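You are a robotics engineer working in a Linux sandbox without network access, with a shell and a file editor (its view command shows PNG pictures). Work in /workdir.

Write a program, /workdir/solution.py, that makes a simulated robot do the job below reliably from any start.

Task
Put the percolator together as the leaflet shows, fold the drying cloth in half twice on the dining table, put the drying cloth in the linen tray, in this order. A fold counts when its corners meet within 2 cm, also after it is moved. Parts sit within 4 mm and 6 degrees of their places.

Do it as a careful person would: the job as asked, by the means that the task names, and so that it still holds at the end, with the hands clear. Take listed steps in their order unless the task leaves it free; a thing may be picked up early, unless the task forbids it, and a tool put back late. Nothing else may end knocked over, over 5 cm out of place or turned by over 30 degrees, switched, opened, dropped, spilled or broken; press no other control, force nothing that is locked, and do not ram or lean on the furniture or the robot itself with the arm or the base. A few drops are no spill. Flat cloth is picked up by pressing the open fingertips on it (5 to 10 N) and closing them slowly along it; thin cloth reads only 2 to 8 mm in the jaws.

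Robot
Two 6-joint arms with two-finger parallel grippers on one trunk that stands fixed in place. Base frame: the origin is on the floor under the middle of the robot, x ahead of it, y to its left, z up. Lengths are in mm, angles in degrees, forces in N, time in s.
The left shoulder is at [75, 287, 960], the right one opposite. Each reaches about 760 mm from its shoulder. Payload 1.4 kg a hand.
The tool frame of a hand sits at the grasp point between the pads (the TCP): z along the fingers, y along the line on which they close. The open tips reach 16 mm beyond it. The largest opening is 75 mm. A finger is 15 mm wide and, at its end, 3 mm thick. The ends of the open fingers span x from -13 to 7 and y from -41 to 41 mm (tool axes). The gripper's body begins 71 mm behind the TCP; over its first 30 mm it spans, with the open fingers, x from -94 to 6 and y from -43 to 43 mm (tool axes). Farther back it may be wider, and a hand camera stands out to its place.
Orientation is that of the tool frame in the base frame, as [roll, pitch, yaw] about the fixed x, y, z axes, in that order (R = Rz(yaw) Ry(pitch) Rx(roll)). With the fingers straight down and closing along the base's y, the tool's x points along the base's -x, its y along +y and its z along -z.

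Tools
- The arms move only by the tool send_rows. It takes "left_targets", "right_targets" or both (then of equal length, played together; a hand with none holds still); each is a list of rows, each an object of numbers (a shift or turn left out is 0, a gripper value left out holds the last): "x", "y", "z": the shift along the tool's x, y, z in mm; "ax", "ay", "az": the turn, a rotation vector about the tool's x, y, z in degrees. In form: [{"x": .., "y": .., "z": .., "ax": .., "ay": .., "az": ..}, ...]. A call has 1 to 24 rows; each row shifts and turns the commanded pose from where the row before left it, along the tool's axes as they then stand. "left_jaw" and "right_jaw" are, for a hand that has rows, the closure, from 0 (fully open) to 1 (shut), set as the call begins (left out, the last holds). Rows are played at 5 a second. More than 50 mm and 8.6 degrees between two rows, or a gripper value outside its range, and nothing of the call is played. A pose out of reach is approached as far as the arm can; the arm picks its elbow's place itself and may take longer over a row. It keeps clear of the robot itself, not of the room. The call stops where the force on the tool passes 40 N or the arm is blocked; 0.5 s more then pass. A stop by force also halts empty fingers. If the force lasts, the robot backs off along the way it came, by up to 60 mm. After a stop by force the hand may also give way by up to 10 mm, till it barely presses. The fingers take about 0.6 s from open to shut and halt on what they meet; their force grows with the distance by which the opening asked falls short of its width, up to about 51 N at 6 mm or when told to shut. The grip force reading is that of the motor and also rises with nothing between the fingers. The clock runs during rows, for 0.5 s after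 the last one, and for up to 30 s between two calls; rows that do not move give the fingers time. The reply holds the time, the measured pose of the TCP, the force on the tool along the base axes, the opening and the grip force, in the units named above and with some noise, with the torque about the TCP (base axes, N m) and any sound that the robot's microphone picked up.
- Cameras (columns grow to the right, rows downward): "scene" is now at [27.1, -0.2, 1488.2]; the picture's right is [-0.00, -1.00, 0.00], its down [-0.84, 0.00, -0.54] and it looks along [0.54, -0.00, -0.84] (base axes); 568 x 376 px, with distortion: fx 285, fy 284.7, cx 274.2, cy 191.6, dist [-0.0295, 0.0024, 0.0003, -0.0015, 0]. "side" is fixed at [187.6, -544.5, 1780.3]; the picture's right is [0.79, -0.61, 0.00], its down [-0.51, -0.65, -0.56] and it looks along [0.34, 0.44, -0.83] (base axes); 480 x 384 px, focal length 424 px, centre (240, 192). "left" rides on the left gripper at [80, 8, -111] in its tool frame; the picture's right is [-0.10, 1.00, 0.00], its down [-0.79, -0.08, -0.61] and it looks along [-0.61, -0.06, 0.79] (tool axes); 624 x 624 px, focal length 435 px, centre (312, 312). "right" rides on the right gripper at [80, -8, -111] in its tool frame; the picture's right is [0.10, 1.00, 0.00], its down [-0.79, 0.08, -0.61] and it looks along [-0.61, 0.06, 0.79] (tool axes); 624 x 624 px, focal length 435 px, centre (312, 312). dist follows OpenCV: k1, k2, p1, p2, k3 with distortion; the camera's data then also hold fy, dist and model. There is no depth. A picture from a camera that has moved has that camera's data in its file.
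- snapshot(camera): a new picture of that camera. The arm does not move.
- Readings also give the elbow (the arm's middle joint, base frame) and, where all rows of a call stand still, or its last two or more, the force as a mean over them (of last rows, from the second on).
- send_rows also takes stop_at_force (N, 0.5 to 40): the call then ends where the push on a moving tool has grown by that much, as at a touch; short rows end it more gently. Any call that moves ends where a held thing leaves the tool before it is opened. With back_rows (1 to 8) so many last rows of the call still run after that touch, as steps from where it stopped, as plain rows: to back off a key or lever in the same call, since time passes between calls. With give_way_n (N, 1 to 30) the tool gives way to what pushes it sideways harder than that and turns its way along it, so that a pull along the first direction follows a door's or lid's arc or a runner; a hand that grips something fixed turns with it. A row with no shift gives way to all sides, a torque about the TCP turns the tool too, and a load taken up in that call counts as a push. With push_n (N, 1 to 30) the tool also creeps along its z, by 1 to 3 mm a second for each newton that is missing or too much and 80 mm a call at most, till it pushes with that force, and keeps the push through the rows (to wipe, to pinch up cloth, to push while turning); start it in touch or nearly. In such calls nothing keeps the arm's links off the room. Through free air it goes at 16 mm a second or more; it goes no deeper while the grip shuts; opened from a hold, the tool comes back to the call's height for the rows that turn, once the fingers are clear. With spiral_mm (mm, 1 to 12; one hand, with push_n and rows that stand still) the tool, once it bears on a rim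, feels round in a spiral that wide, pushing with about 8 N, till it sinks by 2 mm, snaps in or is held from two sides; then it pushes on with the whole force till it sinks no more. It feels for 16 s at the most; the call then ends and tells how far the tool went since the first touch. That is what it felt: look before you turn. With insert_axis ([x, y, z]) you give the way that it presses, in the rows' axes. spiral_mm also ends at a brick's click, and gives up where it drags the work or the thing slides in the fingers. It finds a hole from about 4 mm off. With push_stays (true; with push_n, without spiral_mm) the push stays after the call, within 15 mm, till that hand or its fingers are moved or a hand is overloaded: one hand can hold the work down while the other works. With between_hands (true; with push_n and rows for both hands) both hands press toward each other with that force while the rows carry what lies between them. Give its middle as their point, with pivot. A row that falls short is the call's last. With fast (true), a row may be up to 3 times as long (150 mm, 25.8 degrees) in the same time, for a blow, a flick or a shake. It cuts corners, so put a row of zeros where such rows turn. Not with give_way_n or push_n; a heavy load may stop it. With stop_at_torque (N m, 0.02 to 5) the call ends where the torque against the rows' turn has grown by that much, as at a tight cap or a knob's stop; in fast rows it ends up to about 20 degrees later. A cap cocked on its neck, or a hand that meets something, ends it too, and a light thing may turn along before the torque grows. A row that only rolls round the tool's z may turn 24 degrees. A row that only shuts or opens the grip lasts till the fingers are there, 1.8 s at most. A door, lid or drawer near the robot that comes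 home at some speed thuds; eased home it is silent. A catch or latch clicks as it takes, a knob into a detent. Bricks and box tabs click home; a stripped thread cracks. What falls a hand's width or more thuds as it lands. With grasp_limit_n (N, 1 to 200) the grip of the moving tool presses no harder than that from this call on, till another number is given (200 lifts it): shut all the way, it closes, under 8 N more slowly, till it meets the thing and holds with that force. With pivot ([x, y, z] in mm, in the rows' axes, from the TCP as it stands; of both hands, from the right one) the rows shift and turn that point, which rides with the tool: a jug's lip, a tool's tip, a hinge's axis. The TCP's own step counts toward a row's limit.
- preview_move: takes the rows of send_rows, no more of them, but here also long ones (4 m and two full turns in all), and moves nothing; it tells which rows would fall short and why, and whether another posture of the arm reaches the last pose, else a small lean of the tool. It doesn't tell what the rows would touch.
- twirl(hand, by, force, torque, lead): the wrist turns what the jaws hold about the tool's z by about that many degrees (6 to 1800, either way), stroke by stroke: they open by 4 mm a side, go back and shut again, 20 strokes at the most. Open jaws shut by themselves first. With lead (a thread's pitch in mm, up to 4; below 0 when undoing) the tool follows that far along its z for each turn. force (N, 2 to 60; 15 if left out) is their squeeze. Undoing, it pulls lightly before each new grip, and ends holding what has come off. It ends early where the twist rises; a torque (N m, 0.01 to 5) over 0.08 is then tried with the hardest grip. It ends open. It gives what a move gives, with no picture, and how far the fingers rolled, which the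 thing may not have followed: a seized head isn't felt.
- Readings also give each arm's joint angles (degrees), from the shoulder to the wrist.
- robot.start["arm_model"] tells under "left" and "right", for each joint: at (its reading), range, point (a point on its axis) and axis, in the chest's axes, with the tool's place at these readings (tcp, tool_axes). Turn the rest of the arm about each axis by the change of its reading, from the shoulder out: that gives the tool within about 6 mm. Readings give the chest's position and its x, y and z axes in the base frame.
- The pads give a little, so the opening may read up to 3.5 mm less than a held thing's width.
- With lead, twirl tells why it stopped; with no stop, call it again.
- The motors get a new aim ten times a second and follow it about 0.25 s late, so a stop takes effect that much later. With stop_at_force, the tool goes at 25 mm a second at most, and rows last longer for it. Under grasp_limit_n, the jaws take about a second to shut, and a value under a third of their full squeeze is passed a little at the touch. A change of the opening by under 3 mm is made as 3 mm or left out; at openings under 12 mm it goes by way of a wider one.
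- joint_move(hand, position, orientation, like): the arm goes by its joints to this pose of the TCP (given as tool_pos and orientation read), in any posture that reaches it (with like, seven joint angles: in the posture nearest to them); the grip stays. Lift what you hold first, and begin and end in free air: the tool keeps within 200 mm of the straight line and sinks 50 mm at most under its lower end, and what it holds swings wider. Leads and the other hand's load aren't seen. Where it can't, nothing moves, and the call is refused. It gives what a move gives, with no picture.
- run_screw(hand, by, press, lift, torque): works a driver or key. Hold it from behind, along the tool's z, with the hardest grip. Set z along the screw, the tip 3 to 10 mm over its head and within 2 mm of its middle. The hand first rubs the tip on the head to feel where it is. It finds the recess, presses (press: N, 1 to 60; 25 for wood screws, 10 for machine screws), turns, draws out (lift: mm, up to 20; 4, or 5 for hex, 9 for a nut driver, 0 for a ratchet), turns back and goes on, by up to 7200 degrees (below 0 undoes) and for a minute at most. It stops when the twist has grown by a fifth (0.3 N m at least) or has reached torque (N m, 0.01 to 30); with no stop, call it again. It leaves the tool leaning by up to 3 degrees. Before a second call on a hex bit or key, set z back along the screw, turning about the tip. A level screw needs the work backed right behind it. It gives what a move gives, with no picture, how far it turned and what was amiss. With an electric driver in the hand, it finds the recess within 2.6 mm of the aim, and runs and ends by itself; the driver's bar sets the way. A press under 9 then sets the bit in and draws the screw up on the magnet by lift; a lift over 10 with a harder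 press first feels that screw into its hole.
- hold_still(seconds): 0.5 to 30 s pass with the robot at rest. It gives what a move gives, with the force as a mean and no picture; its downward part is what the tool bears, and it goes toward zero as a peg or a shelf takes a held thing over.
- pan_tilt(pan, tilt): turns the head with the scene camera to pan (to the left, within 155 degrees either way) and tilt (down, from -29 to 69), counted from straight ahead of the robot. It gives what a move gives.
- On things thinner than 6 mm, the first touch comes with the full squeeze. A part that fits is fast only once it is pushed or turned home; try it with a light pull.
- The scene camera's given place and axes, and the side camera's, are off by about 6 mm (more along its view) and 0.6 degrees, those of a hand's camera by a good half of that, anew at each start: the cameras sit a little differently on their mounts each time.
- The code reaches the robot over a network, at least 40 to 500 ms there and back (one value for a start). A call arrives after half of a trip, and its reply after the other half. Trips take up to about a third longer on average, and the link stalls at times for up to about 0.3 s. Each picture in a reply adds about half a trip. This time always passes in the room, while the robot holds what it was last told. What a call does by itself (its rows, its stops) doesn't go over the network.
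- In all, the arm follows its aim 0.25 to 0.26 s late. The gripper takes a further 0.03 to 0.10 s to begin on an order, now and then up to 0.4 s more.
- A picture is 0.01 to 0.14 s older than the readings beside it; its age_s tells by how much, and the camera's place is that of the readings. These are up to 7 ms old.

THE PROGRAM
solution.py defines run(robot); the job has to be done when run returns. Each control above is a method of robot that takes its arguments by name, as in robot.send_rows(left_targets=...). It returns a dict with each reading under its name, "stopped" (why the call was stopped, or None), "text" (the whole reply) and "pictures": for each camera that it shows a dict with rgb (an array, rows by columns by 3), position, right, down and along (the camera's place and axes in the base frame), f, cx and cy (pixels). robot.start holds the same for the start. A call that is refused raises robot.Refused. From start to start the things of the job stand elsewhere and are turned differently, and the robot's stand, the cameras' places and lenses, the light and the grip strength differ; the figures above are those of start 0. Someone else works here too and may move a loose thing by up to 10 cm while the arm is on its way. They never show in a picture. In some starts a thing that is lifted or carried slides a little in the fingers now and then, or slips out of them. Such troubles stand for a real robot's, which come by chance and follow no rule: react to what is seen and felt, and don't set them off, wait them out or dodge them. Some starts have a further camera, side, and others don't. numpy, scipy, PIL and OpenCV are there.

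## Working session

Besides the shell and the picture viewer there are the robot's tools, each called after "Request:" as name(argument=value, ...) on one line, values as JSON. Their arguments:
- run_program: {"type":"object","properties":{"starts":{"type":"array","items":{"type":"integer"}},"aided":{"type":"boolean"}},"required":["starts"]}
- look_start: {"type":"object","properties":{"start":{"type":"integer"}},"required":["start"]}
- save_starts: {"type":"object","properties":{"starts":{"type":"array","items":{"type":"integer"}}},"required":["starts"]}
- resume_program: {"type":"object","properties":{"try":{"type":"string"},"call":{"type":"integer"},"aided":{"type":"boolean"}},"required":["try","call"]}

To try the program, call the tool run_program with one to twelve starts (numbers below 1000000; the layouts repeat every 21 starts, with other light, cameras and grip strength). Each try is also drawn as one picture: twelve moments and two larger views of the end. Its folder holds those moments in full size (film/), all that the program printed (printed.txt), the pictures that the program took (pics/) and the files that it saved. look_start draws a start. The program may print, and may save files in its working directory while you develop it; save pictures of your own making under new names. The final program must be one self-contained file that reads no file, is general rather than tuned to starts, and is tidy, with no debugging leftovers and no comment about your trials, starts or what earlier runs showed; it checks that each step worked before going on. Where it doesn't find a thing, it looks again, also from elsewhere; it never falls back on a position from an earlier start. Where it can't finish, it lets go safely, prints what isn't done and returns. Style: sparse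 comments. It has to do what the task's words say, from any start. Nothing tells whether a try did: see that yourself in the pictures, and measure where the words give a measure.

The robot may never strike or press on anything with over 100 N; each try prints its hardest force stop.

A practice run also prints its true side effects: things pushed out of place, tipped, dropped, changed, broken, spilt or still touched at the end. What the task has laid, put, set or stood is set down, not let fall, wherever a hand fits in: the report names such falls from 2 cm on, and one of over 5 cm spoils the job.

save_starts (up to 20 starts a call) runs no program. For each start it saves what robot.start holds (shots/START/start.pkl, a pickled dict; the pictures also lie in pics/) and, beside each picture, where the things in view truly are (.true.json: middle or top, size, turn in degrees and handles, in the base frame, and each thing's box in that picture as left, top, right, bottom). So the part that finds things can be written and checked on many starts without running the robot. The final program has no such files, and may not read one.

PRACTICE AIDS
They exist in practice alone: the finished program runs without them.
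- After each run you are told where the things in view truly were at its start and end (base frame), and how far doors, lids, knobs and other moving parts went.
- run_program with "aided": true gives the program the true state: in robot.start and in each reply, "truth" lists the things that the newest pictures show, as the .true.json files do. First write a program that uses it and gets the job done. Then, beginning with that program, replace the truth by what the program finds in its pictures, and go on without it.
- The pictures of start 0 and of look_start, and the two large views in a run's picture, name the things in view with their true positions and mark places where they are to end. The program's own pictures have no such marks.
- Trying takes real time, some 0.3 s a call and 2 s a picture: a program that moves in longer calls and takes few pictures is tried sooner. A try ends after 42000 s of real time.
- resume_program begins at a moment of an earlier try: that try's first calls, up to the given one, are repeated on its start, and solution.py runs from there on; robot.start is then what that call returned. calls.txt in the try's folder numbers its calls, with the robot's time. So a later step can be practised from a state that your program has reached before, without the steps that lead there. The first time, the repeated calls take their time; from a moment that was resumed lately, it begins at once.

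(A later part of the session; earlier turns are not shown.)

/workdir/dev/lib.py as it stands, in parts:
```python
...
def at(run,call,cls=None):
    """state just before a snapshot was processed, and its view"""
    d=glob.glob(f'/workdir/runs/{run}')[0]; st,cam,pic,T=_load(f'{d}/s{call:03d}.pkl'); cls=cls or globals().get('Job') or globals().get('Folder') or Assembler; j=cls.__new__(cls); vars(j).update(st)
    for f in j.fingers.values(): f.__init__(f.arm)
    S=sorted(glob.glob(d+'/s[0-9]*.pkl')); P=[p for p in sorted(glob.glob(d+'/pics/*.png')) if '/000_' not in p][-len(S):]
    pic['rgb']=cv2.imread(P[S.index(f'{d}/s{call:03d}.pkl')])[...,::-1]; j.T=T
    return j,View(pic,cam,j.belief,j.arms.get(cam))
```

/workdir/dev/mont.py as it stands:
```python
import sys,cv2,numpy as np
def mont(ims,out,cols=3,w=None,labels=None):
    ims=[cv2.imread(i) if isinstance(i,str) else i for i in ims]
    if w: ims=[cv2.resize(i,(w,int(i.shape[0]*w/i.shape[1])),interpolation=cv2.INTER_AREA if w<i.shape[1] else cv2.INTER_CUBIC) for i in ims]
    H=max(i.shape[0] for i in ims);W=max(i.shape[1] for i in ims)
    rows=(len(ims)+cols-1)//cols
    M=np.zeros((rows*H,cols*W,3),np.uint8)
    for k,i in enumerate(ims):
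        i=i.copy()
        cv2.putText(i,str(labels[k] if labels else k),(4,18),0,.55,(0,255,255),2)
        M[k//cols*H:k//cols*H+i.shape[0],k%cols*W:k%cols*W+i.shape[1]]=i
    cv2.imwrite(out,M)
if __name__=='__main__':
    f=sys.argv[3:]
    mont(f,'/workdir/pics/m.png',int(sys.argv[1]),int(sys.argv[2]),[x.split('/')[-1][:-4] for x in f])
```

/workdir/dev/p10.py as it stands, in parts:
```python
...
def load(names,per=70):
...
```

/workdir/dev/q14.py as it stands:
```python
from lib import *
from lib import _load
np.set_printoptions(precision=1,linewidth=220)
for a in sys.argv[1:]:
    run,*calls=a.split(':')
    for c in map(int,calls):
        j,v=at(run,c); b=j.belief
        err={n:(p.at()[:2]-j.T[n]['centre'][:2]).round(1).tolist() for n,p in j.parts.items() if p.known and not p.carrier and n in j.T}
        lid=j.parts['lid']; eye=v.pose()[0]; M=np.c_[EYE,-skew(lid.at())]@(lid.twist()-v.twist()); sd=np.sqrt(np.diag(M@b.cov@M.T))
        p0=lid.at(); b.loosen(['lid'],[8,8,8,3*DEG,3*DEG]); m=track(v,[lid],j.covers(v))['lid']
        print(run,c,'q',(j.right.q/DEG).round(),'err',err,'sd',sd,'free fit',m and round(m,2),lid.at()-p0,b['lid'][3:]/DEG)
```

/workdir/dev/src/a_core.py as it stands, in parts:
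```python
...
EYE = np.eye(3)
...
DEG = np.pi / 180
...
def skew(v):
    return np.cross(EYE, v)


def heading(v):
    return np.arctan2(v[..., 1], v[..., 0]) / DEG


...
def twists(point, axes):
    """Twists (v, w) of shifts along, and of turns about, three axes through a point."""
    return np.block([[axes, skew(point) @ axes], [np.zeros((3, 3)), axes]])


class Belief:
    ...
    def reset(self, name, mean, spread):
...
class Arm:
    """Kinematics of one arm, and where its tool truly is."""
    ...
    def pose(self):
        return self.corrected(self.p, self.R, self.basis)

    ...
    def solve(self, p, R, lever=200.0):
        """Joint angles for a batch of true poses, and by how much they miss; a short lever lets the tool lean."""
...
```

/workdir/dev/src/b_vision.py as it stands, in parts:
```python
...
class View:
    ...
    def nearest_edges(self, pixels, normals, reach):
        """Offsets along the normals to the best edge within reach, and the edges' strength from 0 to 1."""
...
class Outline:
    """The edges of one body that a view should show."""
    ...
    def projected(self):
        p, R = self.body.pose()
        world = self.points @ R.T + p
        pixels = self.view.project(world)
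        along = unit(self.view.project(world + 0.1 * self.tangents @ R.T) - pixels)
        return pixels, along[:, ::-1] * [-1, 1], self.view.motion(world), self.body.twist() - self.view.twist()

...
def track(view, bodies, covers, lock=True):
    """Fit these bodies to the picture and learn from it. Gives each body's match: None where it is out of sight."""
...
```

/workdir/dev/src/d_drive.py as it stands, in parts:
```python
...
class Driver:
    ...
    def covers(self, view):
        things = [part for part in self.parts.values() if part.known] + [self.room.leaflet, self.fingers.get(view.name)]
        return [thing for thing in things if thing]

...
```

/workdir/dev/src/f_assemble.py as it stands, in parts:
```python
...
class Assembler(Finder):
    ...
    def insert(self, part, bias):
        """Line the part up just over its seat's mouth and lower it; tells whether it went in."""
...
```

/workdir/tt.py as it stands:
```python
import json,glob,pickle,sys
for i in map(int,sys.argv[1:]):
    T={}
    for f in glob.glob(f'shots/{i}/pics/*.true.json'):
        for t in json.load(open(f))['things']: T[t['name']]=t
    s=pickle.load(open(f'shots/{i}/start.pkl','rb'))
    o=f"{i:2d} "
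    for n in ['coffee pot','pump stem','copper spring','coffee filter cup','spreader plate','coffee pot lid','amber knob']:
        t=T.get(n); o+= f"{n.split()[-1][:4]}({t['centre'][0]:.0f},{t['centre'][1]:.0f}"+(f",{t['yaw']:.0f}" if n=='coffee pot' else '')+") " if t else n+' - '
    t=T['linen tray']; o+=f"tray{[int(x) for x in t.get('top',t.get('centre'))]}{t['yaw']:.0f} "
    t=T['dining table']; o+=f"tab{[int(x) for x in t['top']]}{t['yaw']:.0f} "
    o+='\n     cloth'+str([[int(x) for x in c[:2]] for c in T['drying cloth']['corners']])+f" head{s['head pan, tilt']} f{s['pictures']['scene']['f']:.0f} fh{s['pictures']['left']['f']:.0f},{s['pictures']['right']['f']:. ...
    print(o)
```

```bash
cd /workdir/dev && ls ../runs/103_start90/ | grep "^s" | tr '\n' ' '; python3 q14.py 103_start90:19:22:24:36:52:90:113:143 2>&1 | cut -c1-260; grep -v "^   t \|^route" ../runs/103_start90/log.txt | sed -n '/KEEP lid/,$p' | head -40 | cut -c1-150; python3 ../tt.py 6 9
```

```text
s003.pkl s005.pkl s007.pkl s010.pkl s012.pkl s014.pkl s015.pkl s017.pkl s019.pkl s022.pkl s024.pkl s026.pkl s030.pkl s032.pkl s034.pkl s036.pkl s038.pkl s040.pkl s042.pkl s044.pkl s046.pkl s048.pkl s050.pkl s052.pkl s054.pkl s056.pkl s058.pkl s061.pkl s064.pkl s066.pkl s068.pkl s074.pkl s076.pkl s078.pkl s080.pkl s082.pkl s084.pkl s086.pkl s088.pkl s090.pkl s092.pkl s094.pkl s096.pkl s099.pkl s102.pkl s104.pkl s106.pkl s113.pkl s115.pkl s117.pkl s119.pkl s121.pkl s123.pkl s125.pkl s127.pkl s129.pkl s131.pkl s133.pkl s135.pkl s138.pkl s141.pkl s143.pkl s145.pkl s149.pkl s151.pkl s153.pkl s155.pkl s157.pkl s159.pkl s161.pkl s164.pkl s167.pkl s171.pkl s174.pkl s178.pkl s181.pkl s185.pkl s188.pkl s192.pkl s195.pkl s199.pkl s202.pkl s206.pkl s209.pkl solution.py 103_start90 19 q [-14.   9. 105.  60.  92.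   0.] err {'pot': [26.8, -7.8], 'stem': [21.2, -9.4], 'spring': [21.8, -8.3], 'cup': [17.8, -8.0], 'lid': [20.8, -11.6], 'knob': [16.4, -3.7]} sd [3.4 4.6 3.4] free fit 0.89 [-1.2 -3.1 -3.7] [0.6 0.5]
103_start90 22 q [-12.  34.  77.  49.  92.   0.] err {'pot': [22.3, -1.4], 'stem': [21.3, -3.0], 'spring': [20.6, -3.0], 'cup': [19.1, -3.4], 'plate': [18.2, -0.7], 'lid': [20.2, -2.5], 'knob': [18.2, -1.9]} sd [1.2 1.5 1.4] free fit 0.93 [-0.3  0.   1.8] [-0.
103_start90 24 q [-12.  35.  81.  44.  92.   0.] err {'pot': [22.0, -1.8], 'stem': [21.0, -3.2], 'spring': [20.4, -3.6], 'cup': [18.8, -3.9], 'plate': [18.1, -1.1], 'lid': [19.9, -3.3], 'knob': [18.0, -2.3]} sd [0.7 1.3 0.6] free fit 0.73 [ 0.7  1.3 -1.6] [0.8
103_start90 36 q [ 9. 27. 71. 63. 92.  0.] err {'pot': [21.8, -1.9], 'spring': [20.6, -3.1], 'cup': [18.6, -3.5], 'plate': [18.1, -0.7], 'lid': [20.0, -2.9], 'knob': [17.9, -1.8]} sd [0.7 1.3 0.6] free fit 0.87 [-0.2 -0.9  1.5] [-0.1 -0.1]
103_start90 52 q [ 9. 28. 89. 44. 92.  0.] err {'pot': [22.1, -1.4], 'spring': [20.3, -2.9], 'cup': [18.5, -3.2], 'plate': [18.0, -0.5], 'lid': [19.8, -2.6], 'knob': [17.8, -1.6]} sd [0.7 1.2 0.5] free fit 0.94 [0.8 1.8 0.5] [-0.   0.2]
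103_start90 90 q [ 9. 48. 56. 74. 92.  1.] err {'pot': [20.7, -1.5], 'cup': [18.2, -3.1], 'plate': [17.9, -0.4], 'lid': [19.4, -2.9], 'knob': [17.6, -1.5]} sd [0.7 1.1 0.5] free fit 0.95 [-1.   0.3  1.3] [-0.2 -0.1]
103_start90 113 q [-15.  22. 117.  31.  92.   0.] err {'pot': [23.1, -1.7], 'plate': [18.0, -0.5], 'lid': [20.0, -3.8], 'knob': [18.7, -2.5]} sd [0.7 1.2 0.5] free fit 0.67 [-0.2  0.3 -1.1] [-1.2 -2.4]
103_start90 143 q [ 19.  25. 122.  30.  87. -28.] err {'pot': [22.1, -2.4], 'plate': [18.3, -2.1], 'lid': [18.9, -3.9], 'knob': [17.6, -1.9]} sd [0.8 1.2 0.7] free fit None [0. 0. 0.] [-0.  0.]
KEEP lid call 164
plan 30.0 0.0 5.0
DOUBT lid 0.22
    candidate lid [ 670. -376.] 0.75 0.24
  v167 right lid:0.22
TROUBLE the lid is not where it was
SHORT right hand out of reach, approached as far as the arm can: row 3 (row 3: the arm can't take that pose from this posture; short by 15.0 mm and 0.
KEEP lid call 169
    candidate lid [ 662. -388.] 0.81 0.95
found lid right [ 665.69 -383.3   750.03]
  v171 right lid:1.00
plan 30.0 0.0 5.0
DOUBT lid 0.31
    candidate lid [ 666. -380.] 0.78 0.29
  v174 right lid:0.31
TROUBLE the lid is not where it was
SHORT right hand out of reach, approached as far as the arm can: row 3 (row 3: the arm can't take that pose from this posture; short by 7.0 mm and 0.0
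KEEP lid call 176
    candidate lid [ 662. -388.] 0.82 0.92
found lid right [ 665.54 -382.53  750.02]
  v178 right lid:1.00
plan 30.0 0.0 5.0
DOUBT lid 0.31
    candidate lid [ 666. -376.] 0.77 0.23
  v181 right lid:0.31
TROUBLE the lid is not where it was
SHORT right hand out of reach, approached as far as the arm can: row 2 (row 2: the arm can't take that pose from this posture; short by 8.0 mm and 0.0
KEEP lid call 183
RESYNC [-1.19  2.6   7.98] [ 0.15 -0.21  0.36]
    candidate lid [ 662. -388.] 0.81 0.93
found lid right [ 665.49 -383.18  750.03]
  v185 right lid:1.00
plan 30.0 0.0 5.0
DOUBT lid 0.29
    candidate lid [ 670. -376.] 0.77 0.3
  v188 right lid:0.29
TROUBLE the lid is not where it was
SHORT right hand out of reach, approached as far as the arm can: row 3 (row 3: the arm can't take that pose from this posture; short by 15.0 mm and 0.
KEEP lid call 190
RESYNC [-3.25  0.51  8.34] [ 0.07 -0.12  0.27]Traceback (most recent call last):
  File "/workdir/dev/../tt.py", line 6, in <module>
    s=pickle.load(open(f'shots/{i}/start.pkl','rb'))
                  ~~~~^^^^^^^^^^^^^^^^^^^^^^^^^^^^^
FileNotFoundError: [Errno 2] No such file or directory: 'shots/6/start.pkl'
```

```bash
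cd /workdir/dev && cat > q15.py <<'EOF'
from lib import *
np.set_printoptions(precision=1,linewidth=220)
for run in sys.argv[1:]:
    S=sorted(glob.glob(f'/workdir/runs/{run}/s[0-9]*.pkl'))
    j,v=at(run,15); T=j.T
    j2,v2=at(run,int(S[12][-7:-4]))
    print(run,'scene given',v.given[0],(heading(v.given[1][:,2]),np.arcsin(v.given[1][2,2])/DEG), 'f',v.f,v.centre,'belief',j2.belief['scene'][:3],j2.belief['scene'][3:]/DEG)
    for n in ('pot','lid','knob','cup','tray','cloth'):
        if n in T and 'centre' in T[n]: print('  ',n,T[n]['centre'],T[n].get('foot_top_z'), j2.parts[n].at() if n in j2.parts else '')
EOF
python3 q15.py 103_start90 103_start114; ls ../runs/103_start90 | grep -v "^s[0-9]\|^v[0-9]"; cd ..; python3 tt.py 6 9
```

```text
103_start90 scene given [  24.     8.9 1485.5] (7.278419432392061, -59.17835369834722) f 268.9 [273.7 191.1] belief [ 1.8 -8.6  1.4] [-0.5 -0.2  0. ]
   pot [487.0, -236.0, 807.0] [750.0, 865.0] [ 509.2 -237.6  750. ]
   lid [645.0, -381.0, 773.0] [750.0, 796.0] [ 665.4 -383.9  750. ]
   knob [322.0, -305.0, 765.0] [750.0, 780.0] [ 340.3 -307.2  750. ]
   cup [375.0, -390.0, 770.0] [750.0, 790.0] [ 394.1 -393.8  750. ]
   cloth [475.0, 41.0, 751.0] None 
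103_start114 scene given [  11.5    8.  1474.7] (7.912162565436737, -68.75389300186184) f 236.8 [273.7 191.1] belief [ -1.2  -2.7 -15.3] [-0.3 -0.1 -0.2]
   pot [454.0, -232.0, 807.0] [750.0, 865.0] [ 447.  -225.3  749.9]
   lid [537.0, -380.0, 773.0] [750.0, 796.0] [ 528.8 -374.3  750. ]
   knob [322.0, -377.0, 765.0] [750.0, 780.0] [ 313.7 -374.7  750. ]
   cup [659.0, -264.0, 770.0] [750.0, 790.0] [ 649.7 -256.8  750. ]
   tray [528.0, 390.0, 765.0] [750.0, 780.0] 
   cloth [451.0, 44.0, 751.0] None 
calls.txt
film
film.png
k138_plate.pkl
k164_lid.pkl
k169_lid.pkl
k176_lid.pkl
k183_lid.pkl
k190_lid.pkl
k197_lid.pkl
k19_stem.pkl
k204_lid.pkl
k61_spring.pkl
k99_cup.pkl
log.txt
pics
printed.txt
solution.py
 6 pot(487,-236,3) stem(512,-406) spri(496,-329) cup(375,-390) plat(342,-212) lid(645,-381) knob(322,-305) tray[556, 380, 757]-96 tab[571, 30, 750]-90 
     cloth[[617, 237], [335, 239], [326, -164], [608, -166]] head[-1.5, 55.0] f284 fh435,435 [  29.4   -2.  1490.8] []
 9 pot(454,-232,1) stem(410,-376) spri(705,-376) cup(659,-264) plat(306,-292) lid(537,-380) knob(322,-377) tray[528, 390, 757]-79 tab[521, 30, 750]-90 
     cloth[[325, 251], [290, -150], [570, -171], [605, 230]] head[-5.8, 63.3] f244 fh435,435 [  19.    -6.6 1480.5] []
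```

```bash
cd /workdir/dev && python3 q14.py 103_start90:167:171:174:181 103_start114:186:188:190 2>&1 | sed -E "s/err \{.*\} sd/sd/" | cut -c1-260; ls ../runs/103_start114 | grep "^v\|^k" | tr '\n' ' '; python3 -c "
import sys; sys.path.insert(0,'.')
from mont import mont; import cv2
mont([cv2.imread(f'../runs/103_start90/v{c}.jpg')[::-1,::-1] for c in (167,171)],'/workdir/pics/m.png',2,624,['167','171'])"
```

```text
103_start90 167 q [-7. 69. 31. 54. 92. -0.] sd [1.8 2.  0.4] free fit 0.84 [-6.5  8.4  8.3] [-0.  -0.6]
103_start90 171 q [-7. 44. 56. 58. 92.  0.] sd [1.8 2.1 0.4] free fit 0.94 [1.3 1.6 1.3] [-0.  -0.1]
103_start90 174 q [-7. 70. 30. 55. 92. -0.] sd [1.9 2.3 0.4] free fit 0.78 [-9.1  4.6  8.7] [-0.  -0.7]
103_start90 181 q [-7. 70. 28. 56. 92. -0.] sd [1.9 2.3 0.4] free fit 0.74 [-9.5  4.3  9. ] [-0.  -0.7]
Traceback (most recent call last):
  File "/workdir/dev/q14.py", line 7, in <module>
    j,v=at(run,c); b=j.belief
        ~~^^^^^^^
  File "/workdir/dev/lib.py", line 22, in at
    d=glob.glob(f'/workdir/runs/{run}')[0]; st,cam,pic,T=_load(f'{d}/s{call:03d}.pkl'); cls=cls or globals().get('Job') or globals().get('Folder') or Assembler; j=cls.__new__(cls); vars(j).update(st)
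                                                         ~~~~~^^^^^^^^^^^^^^^^^^^^^^^^
  File "/workdir/dev/src/a_debug.py", line 38, in _load
    return U(open(path,'rb')).load()  #D
             ~~~~^^^^^^^^^^^
FileNotFoundError: [Errno 2] No such file or directory: '/workdir/runs/103_start114/s186.pkl'
k110_cup.pkl k119_cup.pkl k152_plate.pkl k184_lid.pkl k193_lid.pkl k204_lid.pkl k213_lid.pkl k222_lid.pkl k231_lid.pkl k23_stem.pkl k240_lid.pkl k66_spring.pkl k71_spring.pkl v015.jpg v017.jpg v019.jpg v021.jpg v023.jpg v026.jpg v028.jpg v030.jpg v037.jpg v039.jpg v041.jpg v043.jpg v045.jpg v047.jpg v049.jpg v051.jpg v053.jpg v055.jpg v057.jpg v059.jpg v061.jpg v063.jpg v066.jpg v069.jpg v074.jpg v076.jpg v078.jpg v085.jpg v087.jpg v089.jpg v091.jpg v093.jpg v095.jpg v097.jpg v099.jpg v101.jpg v103.jpg v105.jpg v107.jpg v110.jpg v113.jpg v115.jpg v117.jpg v121.jpg v124.jpg v126.jpg v128.jpg v135.jpg v137.jpg v139.jpg v141.jpg v143.jpg v145.jpg v147.jpg v149.jpg v152.jpg v155.jpg v157.jpg v159.jpg v163.jpg v165.jpg v167.jpg v169.jpg v171.jpg v173.jpg v175.jpg v177.jpg v179.jpg v181.jpg v184.jpg v187.jpg v189.jpg v191.jpg v195.jpg v198.jpg v200.jpg v202.jpg v206.jpg v209.jpg v211.jpg v215.jpg v218.jpg v220.jpg v224.jpg v227.jpg v229.jpg v233.jpg v236.jpg v238.jpg v242.jpg v245.jpg v247.jpg 
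```

View /workdir/pics/m.png

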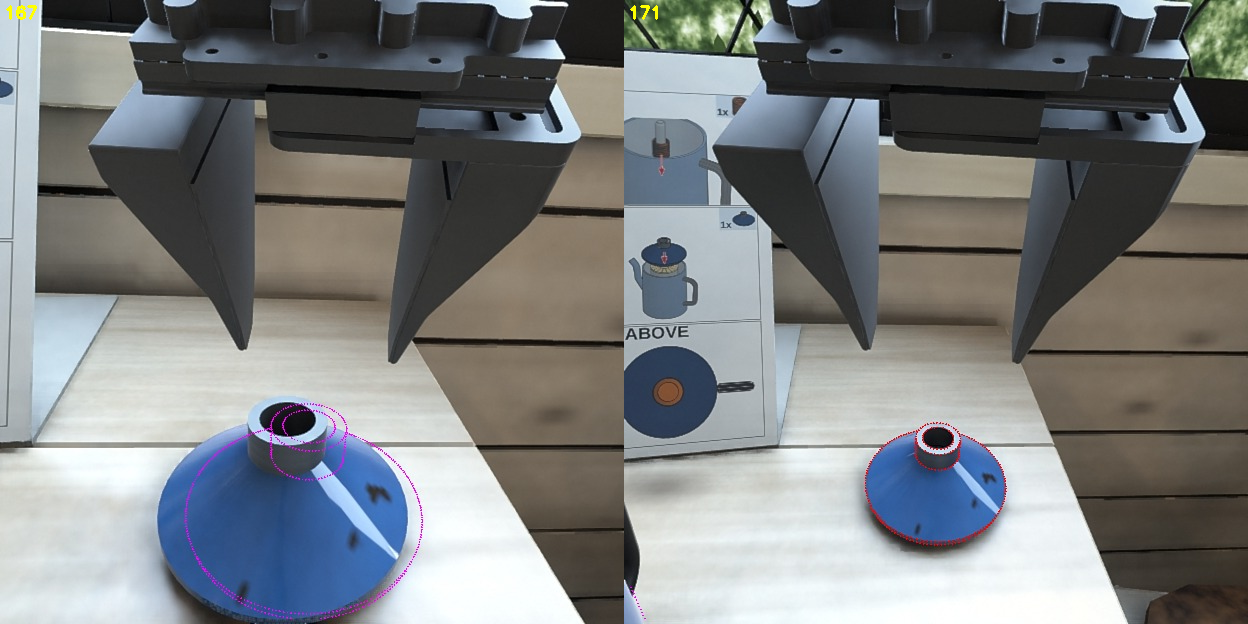

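```bash
cd /workdir/dev && cat > q16.py <<'EOF'
# per picture: the tool twist that fits the parts at their true places; then a batch fit of the arm errors
from lib import *
import pickle
np.set_printoptions(precision=1,linewidth=220)
def gather(run,upto=999):
    out=[]
    for f in sorted(glob.glob(f'/workdir/runs/{run}/s[0-9]*.pkl')):
        c=int(f[-7:-4])
        if c<16 or c>upto: continue
        j,v=at(run,c)
        if v.name!='right' or j.parts['knob'].seated: continue
        b=j.belief; arm=j.right
        loose=[p for p in j.loose() if p.known]
        if not loose: continue
        # first: as believed, with a loose hand
        b.reset('right play',0,np.r_[np.array([.5,.3,.3,.4,.4,.4])*DEG,4,4,4])
        m=track(v,loose,j.covers(v)); good=[p for p in loose if (m[p.name] or 0)>0.7 and p.name in j.T and 'centre' in j.T[p.name]]
        if not good: continue
        # rigid shift to the truth
        A=np.array([p.at()[:2] for p in good]); B=np.array([np.array(j.T[p.name]['centre'][:2])+[p.name=='pot',0] for p in good])
        H=np.zeros((6,6)); g=np.zeros(6); tw=b['right']@arm.basis[0]+b['right play']@arm.basis[1]
        for p,d in zip(good,B-A):
            o=Outline(v,p,j.covers(v))
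            if len(o.points)<16: continue
            pixels,normals,motion,twist=o.projected(); off,st=v.nearest_edges(pixels,normals,2)
            w=st/np.sqrt(1+(off/.5)**2); w*=np.sqrt(min(1,30/(w@w+1e-9)))/.35
            M=np.einsum('nk,nkt->nt',normals,motion)*w[:,None]; r=off*w
            # body twist d (shift), camera twist x : M(d - x) = r
            r=M[:,:2]@d-r
            # the part's true place is rounded: marginalise 0.35 mm
            Wm=np.linalg.inv(np.eye(len(r))+0.35**2*M[:,:2]@M[:,:2].T)
            H+=M.T@Wm@M; g+=M.T@Wm@(r+M@tw)
        out.append(dict(c=c,q=arm.q.copy(),H=H,g=g,basis=arm.basis,p=arm.p.copy(),names=[p.name for p in good],load=arm.load.name if arm.load else None,mount=b['right mount'].copy(),R=arm.R.copy(),eye=v.pose()[0]))
    return out
if __name__=='__main__':
    for run in sys.argv[1:]: pickle.dump(gather(run),open(f'/tmp/tw_{run}.pkl','wb'))
EOF
time python3 q16.py 103_start90 && cat > q17.py <<'EOF'
from lib import *
import pickle
np.set_printoptions(precision=1,linewidth=220)
for run in sys.argv[2:]:
    D=pickle.load(open(f'/tmp/tw_{run}.pkl','rb')); S=Arm.ERRORS*float(sys.argv[1]); A=np.diag(1/S**2); y=np.zeros(len(S)); Ws=[]
    for d in D:
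        B,P=d['basis'][0].T,d['basis'][1].T*Arm.PLAY; K=np.linalg.inv(np.eye(6)+d['H']@P@P.T); H,g=K@d['H'],K@d['g']; Ws.append((H,g,B))
        A+=B.T@H@B; y+=B.T@g
    x=np.linalg.solve(A,y); print(run,x/Arm.ERRORS)
    for d,(H,g,B) in zip(D,Ws):
        Lm=np.block([[EYE,-skew(d['p'])],[0*EYE,EYE/DEG]]); C0=np.linalg.inv(Lm)@np.diag([20,20,20,1,1,1.])**2@np.linalg.inv(Lm).T
        e=np.linalg.solve(H+np.linalg.inv(C0),g-H@B@x); chi=(g-H@B@x)@np.linalg.solve(H+1e-3*np.linalg.inv(C0),g-H@B@x)
        print(d['c'],(d['q']/DEG).round(),'res',Lm@e,'chi %.0f'%chi,'err',Lm@B@x,d['load'],len(d['names']))
EOF
python3 q17.py 1 103_start90
```

```text
103_start90 [-0.6 -5.8  2.4 -3.5 -1.2  0.2  2.4  1.8 -1.1  0.8  0.3 -7.7  1.  -0.5 -0.2  3.6 -4.6 -0.7 -1.5  0.7 -0.8 14.5 -0.   0.5]
17 [ 6. 37. 64. 69. 90. -0.] res [ 0.5  1.4  1.7  0.1  0.1 -0.4] chi 22 err [-1.1  1.7  3.   2.4 -4.5 -0.3] None 3
19 [-14.   9. 105.  60.  92.   0.] res [ 4.9  1.5  1.4 -0.   0.3  0. ] chi 205 err [-5.9 -3.6  1.9  0.7 -5.4 -0.4] None 6
22 [-12.  34.  77.  49.  92.   0.] res [-0.6  0.5  0.7 -0.  -0.  -0.3] chi 8 err [-1.5 -4.5  5.3  0.9 -5.  -0. ] None 3
24 [-12.  35.  81.  44.  92.   0.] res [-0.7  0.4  0.8 -0.  -0.1 -0.3] chi 13 err [-1.5 -4.3  5.5  1.  -5.   0. ] None 4
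26 [-12.  36.  84.  40.  92.   0.] res [-1.1  0.9  0.7 -0.1 -0.1 -0.2] chi 21 err [-1.4 -4.1  5.6  1.  -5.   0. ] None 3
30 [-12.  35.  80.  45.  92.   0.] res [-0.2  0.6  0.6  0.2 -0.   0. ] chi 7 err [-1.4 -4.3  5.2  1.  -5.  -0. ] stem 3
32 [ 9. 28. 61. 71. 92.  0.] res [ 0.7  0.2 -0.2 -0.   0.2  0. ] chi 4 err [-2.7  1.8  7.3  2.5 -4.6 -0. ] stem 2
34 [ 9. 27. 72. 63. 92.  0.] res [ 1.2  0.7 -0.1 -0.   0.3  0.1] chi 12 err [-3.3  2.1  7.   2.6 -4.6 -0. ] stem 2
36 [ 9. 27. 71. 63. 92.  0.] res [ 1.1  1.3 -0.4 -0.   0.2  0.2] chi 14 err [-3.2  2.   7.1  2.5 -4.6 -0. ] stem 2
38 [ 9. 27. 72. 62. 92.  0.] res [ 0.9  1.6 -0.3 -0.1  0.3  0.3] chi 14 err [-3.2  1.9  7.2  2.5 -4.6 -0. ] stem 2
40 [ 8. 27. 72. 62. 92. -0.] res [ 1.1  1.6 -0.4 -0.1  0.2  0.3] chi 18 err [-3.2  1.9  7.1  2.5 -4.6 -0. ] stem 2
42 [ 9. 27. 71. 62. 92.  0.] res [ 1.3  0.7 -0.3 -0.1  0.3  0.2] chi 16 err [-3.2  1.9  7.2  2.5 -4.6 -0. ] stem 2
44 [ 9. 27. 72. 61. 92.  0.] res [ 1.3  0.8 -0.1  0.   0.2  0.1] chi 12 err [-3.2  1.9  7.   2.5 -4.6 -0. ] stem 2
46 [ 9. 27. 74. 60. 92.  0.] res [ 1.5  0.2 -0.3 -0.1  0.3  0.1] chi 21 err [-3.3  2.   7.   2.5 -4.6 -0. ] stem 2
48 [ 9. 27. 79. 54. 92.  0.] res [ 1.2 -0.4 -0.1 -0.2  0.3  0.1] chi 19 err [-3.4  2.1  7.2  2.5 -4.6 -0. ] stem 2
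50 [ 9. 27. 84. 49. 92.  0.] res [ 1.  -0.1 -0.4 -0.1  0.2  0.1] chi 20 err [-3.5  2.3  7.3  2.5 -4.6 -0. ] stem 2
52 [ 9. 28. 89. 44. 92.  0.] res [ 1.1 -0.5 -0.6 -0.1  0.2 -0. ] chi 24 err [-3.5  2.4  7.3  2.5 -4.6 -0. ] stem 3
54 [ 9. 29. 93. 38. 92.  0.] res [ 0.8  0.1 -0.5 -0.1  0.2  0. ] chi 20 err [-3.3  2.6  7.4  2.5 -4.6 -0. ] stem 3
56 [ 9. 30. 93. 36. 92.  0.] res [ 0.1  1.  -0.3 -0.1  0.1  0.1] chi 11 err [-3.2  2.6  7.6  2.5 -4.6 -0. ] stem 3
58 [ 9. 30. 93. 36. 92.  0.] res [ 0.1  1.3 -0.3 -0.1  0.1  0.2] chi 12 err [-3.1  2.6  7.6  2.5 -4.6  0. ] stem 3
61 [ 9. 27. 67. 66. 92.  0.] res [ 1.1  0.3 -0.2 -0.   0.2  0.1] chi 6 err [-3.   1.9  7.4  2.5 -4.6 -0. ] None 2
64 [-8. 48. 73. 54. 80. -3.] res [-2.5 -0.2  2.2 -0.2 -0.3  0. ] chi 176 err [ 0.3 -2.6  0.8  1.3 -4.7 -0.3] None 3
66 [-8. 51. 74. 50. 79. -2.] res [-2.4 -0.7  1.   0.3 -0.6  0.1] chi 100 err [ 0.6 -2.5  0.5  1.3 -4.7 -0.3] None 3
68 [-8. 53. 76. 47. 79. -2.] res [-2.8 -1.1  1.9  0.1 -0.4  0.1] chi 107 err [ 0.8 -2.3  0.5  1.3 -4.7 -0.3] None 3
74 [-8. 51. 74. 51. 79. -3.] res [-3.  -0.5  2.2  0.1 -0.4  0.4] chi 192 err [ 0.6 -2.5  0.3  1.3 -4.7 -0.3] spring 2
76 [ 9. 44. 56. 75. 92.  1.] res [-1.2 -0.4  0.5  0.1 -0.1  0. ] chi 15 err [-0.5  2.8  0.7  2.5 -4.3 -0.4] spring 2
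78 [ 9. 45. 57. 74. 93.  1.] res [-1.2  0.1  0.9  0.1 -0.1  0.1] chi 27 err [-0.4  2.9  0.4  2.5 -4.3 -0.4] spring 2
80 [ 9. 48. 54. 76. 92.  0.] res [ 0.  -0.7  0.   0.  -0.1  0. ] chi 4 err [-0.1  2.8 -0.6  2.5 -4.2 -0.5] spring 2
82 [ 9. 48. 54. 76. 92.  0.] res [-0.1 -1.5 -0.1  0.  -0.1 -0.1] chi 8 err [-0.1  2.9 -0.6  2.5 -4.2 -0.5] spring 2
84 [ 9. 48. 53. 77. 92.  0.] res [ 0.1 -0.8  0.1  0.  -0.1 -0.1] chi 6 err [-0.1  2.9 -0.6  2.5 -4.2 -0.5] spring 2
86 [ 9. 46. 57. 74. 92.  1.] res [-1.3 -0.5  0.5  0.1 -0.1  0. ] chi 22 err [-0.4  2.9 -0.1  2.5 -4.3 -0.4] spring 2
88 [ 9. 48. 52. 78. 92.  1.] res [ 0.3 -0.1  0.1  0.1 -0.1  0. ] chi 4 err [ 0.   3.  -0.5  2.5 -4.2 -0.5] spring 2
90 [ 9. 48. 56. 74. 92.  1.] res [-0.8 -0.   0.6  0.1 -0.2  0.1] chi 17 err [-0.2  3.  -0.6  2.5 -4.2 -0.5] spring 2
92 [ 9. 48. 61. 69. 92.  1.] res [-1.9 -0.4  1.1  0.1 -0.2  0. ] chi 65 err [-0.4  3.1 -0.5  2.5 -4.2 -0.5] spring 2
94 [ 9. 48. 65. 64. 92.  1.] res [-2.3 -0.1  1.5  0.1 -0.2  0.1] chi 97 err [-0.4  3.2 -0.5  2.5 -4.2 -0.5] spring 2
96 [ 9. 49. 66. 61. 92.  1.] res [-2.4 -0.6  1.2  0.1 -0.2  0.1] chi 104 err [-0.3  3.3 -0.5  2.5 -4.2 -0.5] spring 2
99 [ 9. 48. 46. 84. 92.  1.] res [ 2.5 -0.3 -1.4  0.  -0.  -0.2] chi 59 err [ 0.3  2.9 -0.3  2.5 -4.2 -0.5] None 2
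102 [-14.  20. 116.  34.  92.   1.] res [ 1.6  1.7 -0.  -0.2  0.2  0.1] chi 38 err [-3.5 -3.4  4.3  0.7 -5.4 -0.3] None 4
104 [-14.  24. 117.  28.  92.   0.] res [ 0.5  1.6 -0.3 -0.2  0.2  0.1] chi 18 err [-2.6 -3.4  4.5  0.7 -5.4 -0.3] None 3
106 [-14.  26. 118.  25.  92.   0.] res [ 0.6  1.8 -0.4 -0.3  0.2  0. ] chi 39 err [-2.2 -3.4  4.6  0.7 -5.4 -0.3] None 4
113 [-15.  22. 117.  31.  92.   0.] res [ 1.8  1.   0.1 -0.3  0.3  0.1] chi 36 err [-3.  -3.5  4.3  0.7 -5.4 -0.3] cup 3
115 [ 9. 38. 62. 71. 92.  0.] res [-0.1 -0.3  0.6 -0.  -0.  -0.1] chi 5 err [-1.3  2.5  2.8  2.5 -4.4 -0.3] cup 2
117 [ 9. 38. 65. 67. 92.  0.] res [-0.2  1.2  0.6 -0.   0.   0.1] chi 6 err [-1.4  2.6  3.2  2.5 -4.4 -0.2] cup 2
119 [ 9. 37. 67. 65. 92.  0.] res [-0.3  1.4  0.2  0.  -0.   0.1] chi 4 err [-1.5  2.5  3.1  2.5 -4.4 -0.3] cup 2
121 [ 9. 37. 66. 66. 92.  0.] res [-0.3  1.5  0.7 -0.  -0.   0.1] chi 11 err [-1.4  2.5  3.2  2.5 -4.4 -0.2] cup 2
123 [ 9. 37. 66. 66. 92.  0.] res [-0.4  1.1  0.3 -0.  -0.   0.1] chi 4 err [-1.4  2.5  3.2  2.5 -4.4 -0.2] cup 2
125 [ 9. 37. 67. 65. 92.  0.] res [-0.1  1.1  0.4 -0.  -0.   0.1] chi 4 err [-1.5  2.5  3.2  2.5 -4.4 -0.2] cup 2
127 [ 9. 37. 66. 66. 92.  0.] res [-0.1  0.8  0.3 -0.  -0.   0. ] chi 2 err [-1.5  2.6  3.2  2.5 -4.4 -0.2] cup 2
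129 [ 9. 37. 69. 63. 92.  0.] res [-0.1  0.5  0.7  0.  -0.  -0. ] chi 8 err [-1.5  2.6  3.3  2.5 -4.4 -0.2] cup 2
131 [ 9. 37. 74. 58. 92.  0.] res [-0.3  0.5  0.4 -0.  -0.  -0. ] chi 3 err [-1.7  2.7  3.3  2.5 -4.4 -0.2] cup 2
133 [ 9. 37. 78. 53. 92.  0.] res [-0.5  0.9  0.4 -0.  -0.   0.1] chi 6 err [-1.8  2.8  3.6  2.5 -4.4 -0.2] cup 2
135 [ 9. 38. 80. 51. 92.  0.] res [-0.9  1.1  0.7  0.  -0.   0.1] chi 16 err [-1.7  2.8  3.6  2.5 -4.4 -0.2] cup 2
138 [ 9. 36. 65. 68. 92.  0.] res [-0.2  1.6  0.3 -0.   0.1  0.1] chi 6 err [-1.6  2.4  3.3  2.5 -4.4 -0.3] None 2
141 [ 19.  21. 120.  36.  87. -28.] res [ 3.4 -0.6 -1.6  0.3  1.   0. ] chi 141 err [-5.7  5.8  3.7  3.3 -4.4 -0.4] None 3
143 [ 19.  25. 122.  30.  87. -28.] res [ 1.1  0.6 -1.6  0.1  0.8 -0. ] chi 80 err [-4.7  6.2  4.   3.3 -4.5 -0.4] None 2
145 [ 18.  27. 123.  26.  87. -29.] res [ 0.2  0.1 -1.3  0.3  0.9  0.4] chi 76 err [-4.1  6.4  4.1  3.3 -4.5 -0.4] None 2
149 [ 18.  24. 121.  32.  87. -29.] res [-0.4  0.7 -3.2 -0.1 -0.1  0. ] chi 40 err [-4.9  6.   3.5  3.3 -4.5 -0.4] plate 1
151 [ 9. 44. 56. 75. 92.  0.] res [-1.1  1.1  0.7  0.1 -0.2  0.1] chi 21 err [-0.5  2.7  0.7  2.5 -4.3 -0.4] plate 2
153 [ 9. 44. 58. 72. 92.  0.] res [-1.4  1.1  1.   0.1 -0.2  0. ] chi 32 err [-0.5  2.7  0.6  2.5 -4.3 -0.4] plate 2
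155 [ 9. 44. 59. 71. 92.  0.] res [-1.3  1.1  0.6  0.1 -0.2  0.1] chi 27 err [-0.5  2.8  0.7  2.5 -4.3 -0.4] plate 2
157 [ 9. 44. 60. 70. 92.  0.] res [-1.3  1.2  0.7  0.1 -0.2  0. ] chi 29 err [-0.6  2.7  0.6  2.5 -4.3 -0.4] plate 2
159 [ 9. 44. 61. 69. 92.  0.] res [-1.3  0.9  0.7  0.1 -0.2  0.1] chi 31 err [-0.6  2.7  0.7  2.5 -4.3 -0.4] plate 2
161 [ 9. 44. 65. 66. 92.  0.] res [-1.1  0.2  1.1  0.1 -0.2 -0.1] chi 39 err [-0.7  2.9  0.7  2.5 -4.3 -0.4] plate 2
164 [ 9. 44. 57. 74. 92.  0.] res [-1.2 -0.1  0.5  0.1 -0.2 -0.1] chi 24 err [-0.5  2.7  0.6  2.5 -4.3 -0.4] None 2
167 [-7. 69. 31. 54. 92. -0.] res [ 2.7 -7.3 -2.1 -0.1  0.3 -0. ] chi 186 err [ 4.  -3.5  1.4  1.4 -4.5  0.1] None 1
171 [-7. 44. 56. 58. 92.  0.] res [-2.6  0.2  1.3 -0.  -0.1 -0. ] chi 32 err [ 0.7 -3.4  4.6  1.4 -4.8  0. ] None 1
174 [-7. 70. 30. 55. 92. -0.] res [ 3.5 -5.1 -2.6 -0.1  0.4 -0. ] chi 223 err [ 4.1 -3.3  1.1  1.4 -4.5  0.1] None 1
178 [-7. 44. 56. 58. 92.  0.] res [-2.6 -0.6  1.4 -0.  -0.1 -0. ] chi 32 err [ 0.7 -3.4  4.7  1.4 -4.8  0. ] None 1
181 [-7. 70. 28. 56. 92. -0.] res [ 4.  -5.5 -2.9 -0.1  0.4 -0. ] chi 268 err [ 4.3 -3.4  1.   1.4 -4.5  0.1] None 1
185 [-7. 45. 56. 58. 92.  0.] res [-2.6 -0.1  1.4  0.  -0.1 -0. ] chi 31 err [ 0.8 -3.3  4.5  1.4 -4.8  0. ] None 1
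188 [-7. 68. 32. 54. 92.  0.] res [ 3.1 -6.4 -2.4 -0.1  0.3 -0. ] chi 202 err [ 3.9 -3.2  1.4  1.4 -4.5  0.1] None 1
192 [-7. 45. 56. 58. 92.  0.] res [-2.4 -0.4  1.3 -0.  -0.1 -0. ] chi 28 err [ 0.8 -3.3  4.4  1.4 -4.8  0. ] None 1
195 [-7. 68. 32. 55. 92. -0.] res [ 3.5 -4.8 -2.5 -0.1  0.3 -0. ] chi 203 err [ 3.9 -3.3  1.4  1.4 -4.5  0.1] None 1
199 [-7. 44. 57. 58. 92.  0.] res [-2.9 -0.1  1.1 -0.  -0.2  0. ] chi 50 err [ 0.7 -3.2  4.5  1.4 -4.8  0. ] None 2
202 [-7. 68. 31. 55. 92. -0.] res [ 3.2 -4.9 -2.3 -0.1  0.4 -0. ] chi 180 err [ 4.  -3.4  1.5  1.4 -4.5  0.1] None 1
206 [-7. 46. 54. 59. 92.  0.] res [-1.9 -0.8  1.3 -0.  -0.1 -0. ] chi 22 err [ 0.9 -3.4  4.4  1.4 -4.7  0. ] None 1
209 [-7. 66. 36. 52. 92. -0.] res [ 2.2 -4.8 -1.9 -0.1  0.3 -0. ] chi 118 err [ 3.6 -3.2  1.8  1.4 -4.5  0.1] None 1
real	0m22.794s
user	0m43.611s
sys	0m0.786s
```

```bash
cd /workdir/dev && cat > q17.py <<'EOF'
from lib import *
import pickle
np.set_printoptions(precision=1,linewidth=220)
def fit(run,extra,verbose=False):
    D=pickle.load(open(f'/tmp/tw_{run}.pkl','rb')); S=np.r_[Arm.ERRORS,extra]; S[3:6]*=1.5; A=np.diag(1/S**2); y=np.zeros(len(S)); Ws=[]
    for d in D:
        B,P=np.c_[d['basis'][0].T,twists(d['p'],d['R'])],d['basis'][1].T*Arm.PLAY; K=np.linalg.inv(np.eye(6)+d['H']@P@P.T); H,g=K@d['H'],K@d['g']; Ws.append((H,g,B))
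        A+=B.T@H@B; y+=B.T@g
    x=np.linalg.solve(A,y); chis=[]
    for d,(H,g,B) in zip(D,Ws):
        Lm=np.block([[EYE,-skew(d['p'])],[0*EYE,EYE/DEG]]); C0=np.linalg.inv(Lm)@np.diag([20,20,20,1,1,1.])**2@np.linalg.inv(Lm).T
        e=np.linalg.solve(H+np.linalg.inv(C0),g-H@B@x); chi=(g-H@B@x)@np.linalg.solve(H+1e-3*np.linalg.inv(C0),g-H@B@x); chis.append(chi)
        if verbose: print(d['c'],(d['q']/DEG).round(),'res',Lm@e,'chi %.0f'%chi,'err',Lm@B@x,d['load'],len(d['names']))
    return x,np.array(chis),np.sqrt(np.diag(np.linalg.inv(A))),S
if __name__=='__main__':
  for run in sys.argv[1:]:
    for extra in ([1e-3]*3+[1e-6]*3,[15,15,5]+[1e-6]*3,[15,15,5]+[2*DEG]*3):
        x,chis,sd,S=fit(run,extra); print(run[4:],'chi %.1f max %.0f'%(chis.mean(),chis.max()),'zero',x[:6]/DEG,'sag',x[6:11]/S[6:11],'bl',x[11:16]/S[11:16],'base',x[16:19],x[19:21]/DEG,'links',x[21:24],'tool',x[24:27],x[27:]/DEG)
EOF
python3 q17.py 103_start90; (python3 q16.py 103_start114 103_start100 103_start101 & python3 q16.py 103_start102 103_start103 103_start118 103_start120; wait) 2>&1 | tail -3
```

```text
start90 chi 49.6 max 268 zero [-0.2 -0.9  1.2 -4.9 -1.5  0.3] sag [ 2.4  1.9 -1.1  0.8  0.3] bl [-7.7  1.  -0.2 -0.2  3.6] base [-20.6  -3.2  -6. ] [ 0.4 -0.5] links [8.7 0.  0.3] tool [0. 0. 0.] [ 0. -0. -0.]
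start90 chi 35.1 max 288 zero [-0.9 -0.6  0.8 -4.9 -1.8 -0.3] sag [2.  0.3 1.2 1.4 0.2] bl [-5.3  0.6 -0.2 -0.3  2.9] base [-19.2  -1.6   3.9] [ 0.2 -0.5] links [10.1  0.8  0.9] tool [7.6 3.3 9.1] [-0. -0.  0.]
start90 chi 35.1 max 291 zero [-0.9 -0.6  0.8 -4.8 -1.8 -0.7] sag [2.  0.3 1.2 1.3 0.2] bl [-5.3  0.6 -0.2 -0.2  3. ] base [-19.2  -1.5   3.9] [ 0.2 -0.5] links [10.1  0.8  1. ] tool [7.3 3.7 9.1] [-0.  -0.1  0.4]
```

```bash
cd /workdir/dev && python3 q17.py 103_start114 103_start100 103_start101 103_start102 103_start103 103_start118 103_start120 | awk 'NR%3!=0' | sed -E 's/  +/ /g; s/\[ /[/g' | cut -c1-230
```

```text
start114 chi 25.7 max 254 zero [-0.2 0.3 0. 1.9 -2.5 -2.9] sag [0.6 -4. 2.1 1. -0.1] bl [2.9 0. 0.1 0.7 -1.5] base [7.5 -4. -3.7] [-0.1 -0.7] links [-0.5 -1.6 -3.1] tool [-0. 0. -0.] [-0. -0. -0.]
start114 chi 21.6 max 212 zero [-0.5 0.2 0.4 1.6 -2.5 -3.3] sag [0.9 -3.4 1.9 1. -0. ] bl [1.8 0.3 0.1 0.3 -0.6] base [7.9 -5.4 -2.7] [-0.1 -0.8] links [-0.3 -1.2 -2.9] tool [-0.1 4.2 0.2] [-0. -0. -0.]
start100 chi 11.3 max 146 zero [0. 0. -0. -0.8 0.3 -1.3] sag [0.4 -0.7 0.5 -0.5 -0. ] bl [0. -0. -0. -0. -0.5] base [-3.9 1.9 -3.4] [0.1 -0.5] links [0.3 -1. -1.4] tool [0. 0. 0.] [0. -0. -0.]
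start100 chi 10.9 max 148 zero [0. 0.1 -0.1 -0.9 0.3 -1.3] sag [0.4 -0.5 0.7 -0.4 -0. ] bl [0.7 -0.1 -0. -0.2 -0.5] base [-4.3 1.7 -1.7] [0.1 -0.5] links [0.4 -0.7 -0.1] tool [1.3 0.3 -0.4] [0. 0. -0.]
start101 chi 22.2 max 526 zero [0.9 0.3 -0.4 4.1 3.2 -1.1] sag [1. -3.8 1.9 0. 0.1] bl [2.2 -0.3 0.2 -0.9 1.4] base [15.1 3.6 -3.7] [0.3 -0.4] links [-3.5 -0.7 -4.4] tool [0. 0. -0.] [-0. -0. -0.]
start101 chi 21.8 max 436 zero [0.8 0.2 -0.3 4. 3.1 -1.2] sag [0.9 -3.8 1.9 0.1 0.1] bl [2.2 -0.2 0.2 -0.9 1. ] base [15.4 1.7 -2.9] [0.3 -0.3] links [-3.1 -0.7 -2.8] tool [1.3 2.9 -0.7] [-0. -0. -0.]
start102 chi 12.7 max 276 zero [0.6 0.1 0.2 -1.4 1.9 -3. ] sag [0.4 -0.9 1.5 0.8 -0. ] bl [0.8 0.1 -0.1 0.5 -0.1] base [-5.5 4.2 0.1] [0.2 -0.5] links [0.1 -0.5 -0.4] tool [0. -0. 0.] [-0. -0. 0.]
start102 chi 11.8 max 216 zero [0.6 0.2 -0. -1.5 2. -3.1] sag [0.2 -0.8 2.3 0.6 -0. ] bl [1.6 -0. -0.1 0.2 -0.1] base [-5.5 4.2 4.5] [0.2 -0.5] links [0.2 -0.3 -0.6] tool [1.8 0.1 4. ] [0. -0. -0.]
start103 chi 19.5 max 241 zero [0. 0.1 0.4 0.8 -0.4 -1.9] sag [0.6 -0.5 0.5 1. 0. ] bl [0.7 0.3 0. -0. 0. ] base [5.3 -0.8 -2.6] [0.1 -0.9] links [0.1 -1.4 -0. ] tool [-0. -0. -0.] [-0. 0. 0.]
start103 chi 19.3 max 241 zero [0.1 0.1 0.4 0.9 -0.4 -1.9] sag [0.6 -0.6 0.4 0.9 0. ] bl [0.8 0.3 0. -0.1 0.1] base [5.6 -0.4 -3.1] [0. -0.9] links [-0.1 -1.5 0.2] tool [-0.1 -1. -0.8] [-0. 0. -0.]
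start118 chi 9.6 max 138 zero [0. 0. -0.2 -1.5 -0.3 -3.6] sag [0.7 -0.7 0.6 1.4 0. ] bl [0. -0.2 -0.1 0.5 0.2] base [-8.2 1.5 -2.2] [-0. -0.4] links [0.6 -0.9 -0.9] tool [0. 0. 0.] [0. -0. -0.]
start118 chi 8.8 max 114 zero [0. 0.1 -0.1 -1.8 -0.3 -3.7] sag [0.5 -0.8 1. 1.8 0. ] bl [0.8 -0.1 -0.1 0.6 0.2] base [-8.7 0.5 1. ] [0. -0.4] links [0.8 -0.6 -1.4] tool [1.2 1.3 2.3] [0. -0. -0.]
start120 chi 7.8 max 36 zero [-0.3 -0.1 0.3 1.5 -0.8 0.3] sag [0.7 -0.8 0.9 0.7 0. ] bl [-0.5 0.3 0.1 0.8 0.2] base [6.5 0. -2.8] [-0.1 -0.4] links [0.5 -0.6 -0.8] tool [0. -0. -0.] [0. -0. 0.]
start120 chi 7.5 max 34 zero [-0.2 -0. 0.3 1.5 -0.8 0.4] sag [0.6 -0.8 1. 0.5 0. ] bl [-0.3 0.2 0.1 0.4 0.2] base [6.6 -0.1 -1.8] [-0.1 -0.4] links [0.5 -0.5 0.2] tool [1.2 -0.5 -0.2] [0. -0. 0.]
```

```bash
cd /workdir/dev && cat f5.py | head -70; python3 - <<'EOF'
from lib import *
j,v=at('103_start90',167); print(j.T['lid']); print(j.T.keys())
EOF
ls ../runs/103_start90/pics | head; cat ../runs/103_start90/pics/$(ls ../runs/103_start90/pics | grep json | tail -1) | head -c 900
```

```text
import sys,copy; sys.path.insert(0,'/workdir/dev')
from f4 import *
from scipy.optimize import minimize
def blocks(c):
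    Z=np.zeros((3,3)); B={}
    B['mt']=np.vstack([c.tR,Z]); B['mr']=np.vstack([Z,c.tR])
    B['wt']=np.vstack([np.eye(3),Z]); r=c.p0-c.P[0]; B['wr']=np.vstack([np.cross(np.eye(3),r).T*np.pi/180,np.eye(3)])[:,:2]
    for j in range(6): B[f'o{j}']=c.J[:,j:j+1]
    t=tau(c)
    for j in range(1,6): B[f'g{j}']=c.J[:,j:j+1]*t[j]
    B['s']=c.J*np.tanh(t/.05); B['b']=c.J*c.dq; B['k']=c.J*np.radians(c.tq-[0,20,90,60,90,0])
    B['ecc']=np.hstack([c.J*np.sin(np.radians(c.tq)),c.J*np.cos(np.radians(c.tq))])
    u=lambda v:v/np.linalg.norm(v)
    B['len']=np.vstack([np.array([u(c.P[2]-c.P[1]),u(c.P[3]-c.P[2]),u(c.P[4]-c.P[3])]).T,Z])
    B['lat']=np.vstack([np.array([c.A[1],np.cross(c.A[1],c.A[0])]).T,np.zeros((3,2))])
    L=[]
    for j in(1,2,3):
        for a in (u(c.P[j+1]-c.P[j]),np.cross(c.A[j],u(c.P[j+1]-c.P[j]))): L.append(np.r_[np.cross(a,c.p0-c.P[j])*np.pi/180,a])
    B['mis']=np.array(L).T
    return B
CS=[]
for s in data:
    cs=[c for c in prep(s) if len(c.obs)>=2]
    for c in cs: c.B=blocks(c)
    wt=np.ones(len(cs))
    for it in range(3):
        H=0;g=0
        for c,w in zip(cs,wt):
            B,S=design(c,'mogbksw'); W=np.linalg.inv(c.C+np.diag([.3]*3+[.08]*3)**2)*w; H=H+B.T@W@B; g=g+B.T@W@c.e
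        x=np.linalg.solve(H+np.diag(1/S**2),g)
        chi=np.array([(a:=c.e-design(c,'mogbksw')[0]@x)@np.linalg.inv(c.C+np.diag([.3]*3+[.08]*3)**2)@a for c in cs]); wt=1/(1+chi/20)
    CS.append([c for c,k in zip(cs,chi) if k<25]); print(s,len(cs),len(CS[-1]))
ks=list(CS[0][0].B)
from scipy.linalg import block_diag,cho_factor,cho_solve
PRE=[]
for cs in CS:
    G=[(b:=np.vstack([c.B[k] for c in cs]))@b.T for k in ks]
    G+=[block_diag(*[c.J[:,j:j+1]@c.J[:,j:j+1].T for c in cs]) for j in range(6)]+[block_diag(*[c.C for c in cs]),block_diag(*[np.diag([1,1,1,0,0,0.]) for c in cs])]
    PRE.append((np.array(G),np.hstack([c.e for c in cs])))
names=ks+[f'n{j}' for j in range(6)]+['C','np']
def nll(l):
    v=np.exp(2*l); f=0; g=0
    for G,e in PRE:
        K=np.tensordot(v,G,1); cf=cho_factor(K); Ki=cho_solve(cf,np.eye(len(e))); a=Ki@e
        f+=.5*e@a+np.log(np.diag(cf[0])).sum(); g=g+v*np.tensordot(G,Ki-np.outer(a,a),2)
    return f,g
r=minimize(nll,np.log(np.full(len(names),.3)),jac=True,method='L-BFGS-B',bounds=[(-6,3)]*len(names))
print(r.fun,{k:round(float(np.exp(x)),3) for k,x in zip(names,r.x)})
v=np.exp(2*r.x)
for cs,(G,e) in zip(CS,PRE):
    a=np.linalg.solve(np.tensordot(v,G,1),e)
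    print({k:np.round(v[i]*np.vstack([c.B[k] for c in cs]).T@a,2).tolist() for i,k in enumerate(ks) if k in('mt','wt','wr','len','s','b','g1','g2','g3')})
print(np.mean([tau(c) for c in CS[0]],0),np.std([tau(c) for c in CS[0]],0))
{'name': 'coffee pot lid', 'centre': [645.0, -381.0, 773.0], 'size': [96.0, 96.0, 46.0], 'yaw': 155.0, 'tilt': 0, 'foot_top_z': [750.0, 796.0]}
dict_keys(['pot', 'stem', 'spring', 'cup', 'plate', 'lid', 'knob', 'cloth', 'dining table', 'tray', 'leaflet'])
000_left.json
000_left.png
000_right.json
000_right.png
000_scene.json
000_scene.png
000_side.json
000_side.png
004_left.json
004_left.png
{"position": [513.9, -364.0, 901.8], "right": [0.0436, 0.9963, -0.0744], "down": [0.4558, 0.0465, 0.8889], "along": [0.889, -0.0727, -0.452], "f": 434.8, "cx": 312.0, "cy": 312.0, "age_s": 0.04}
```

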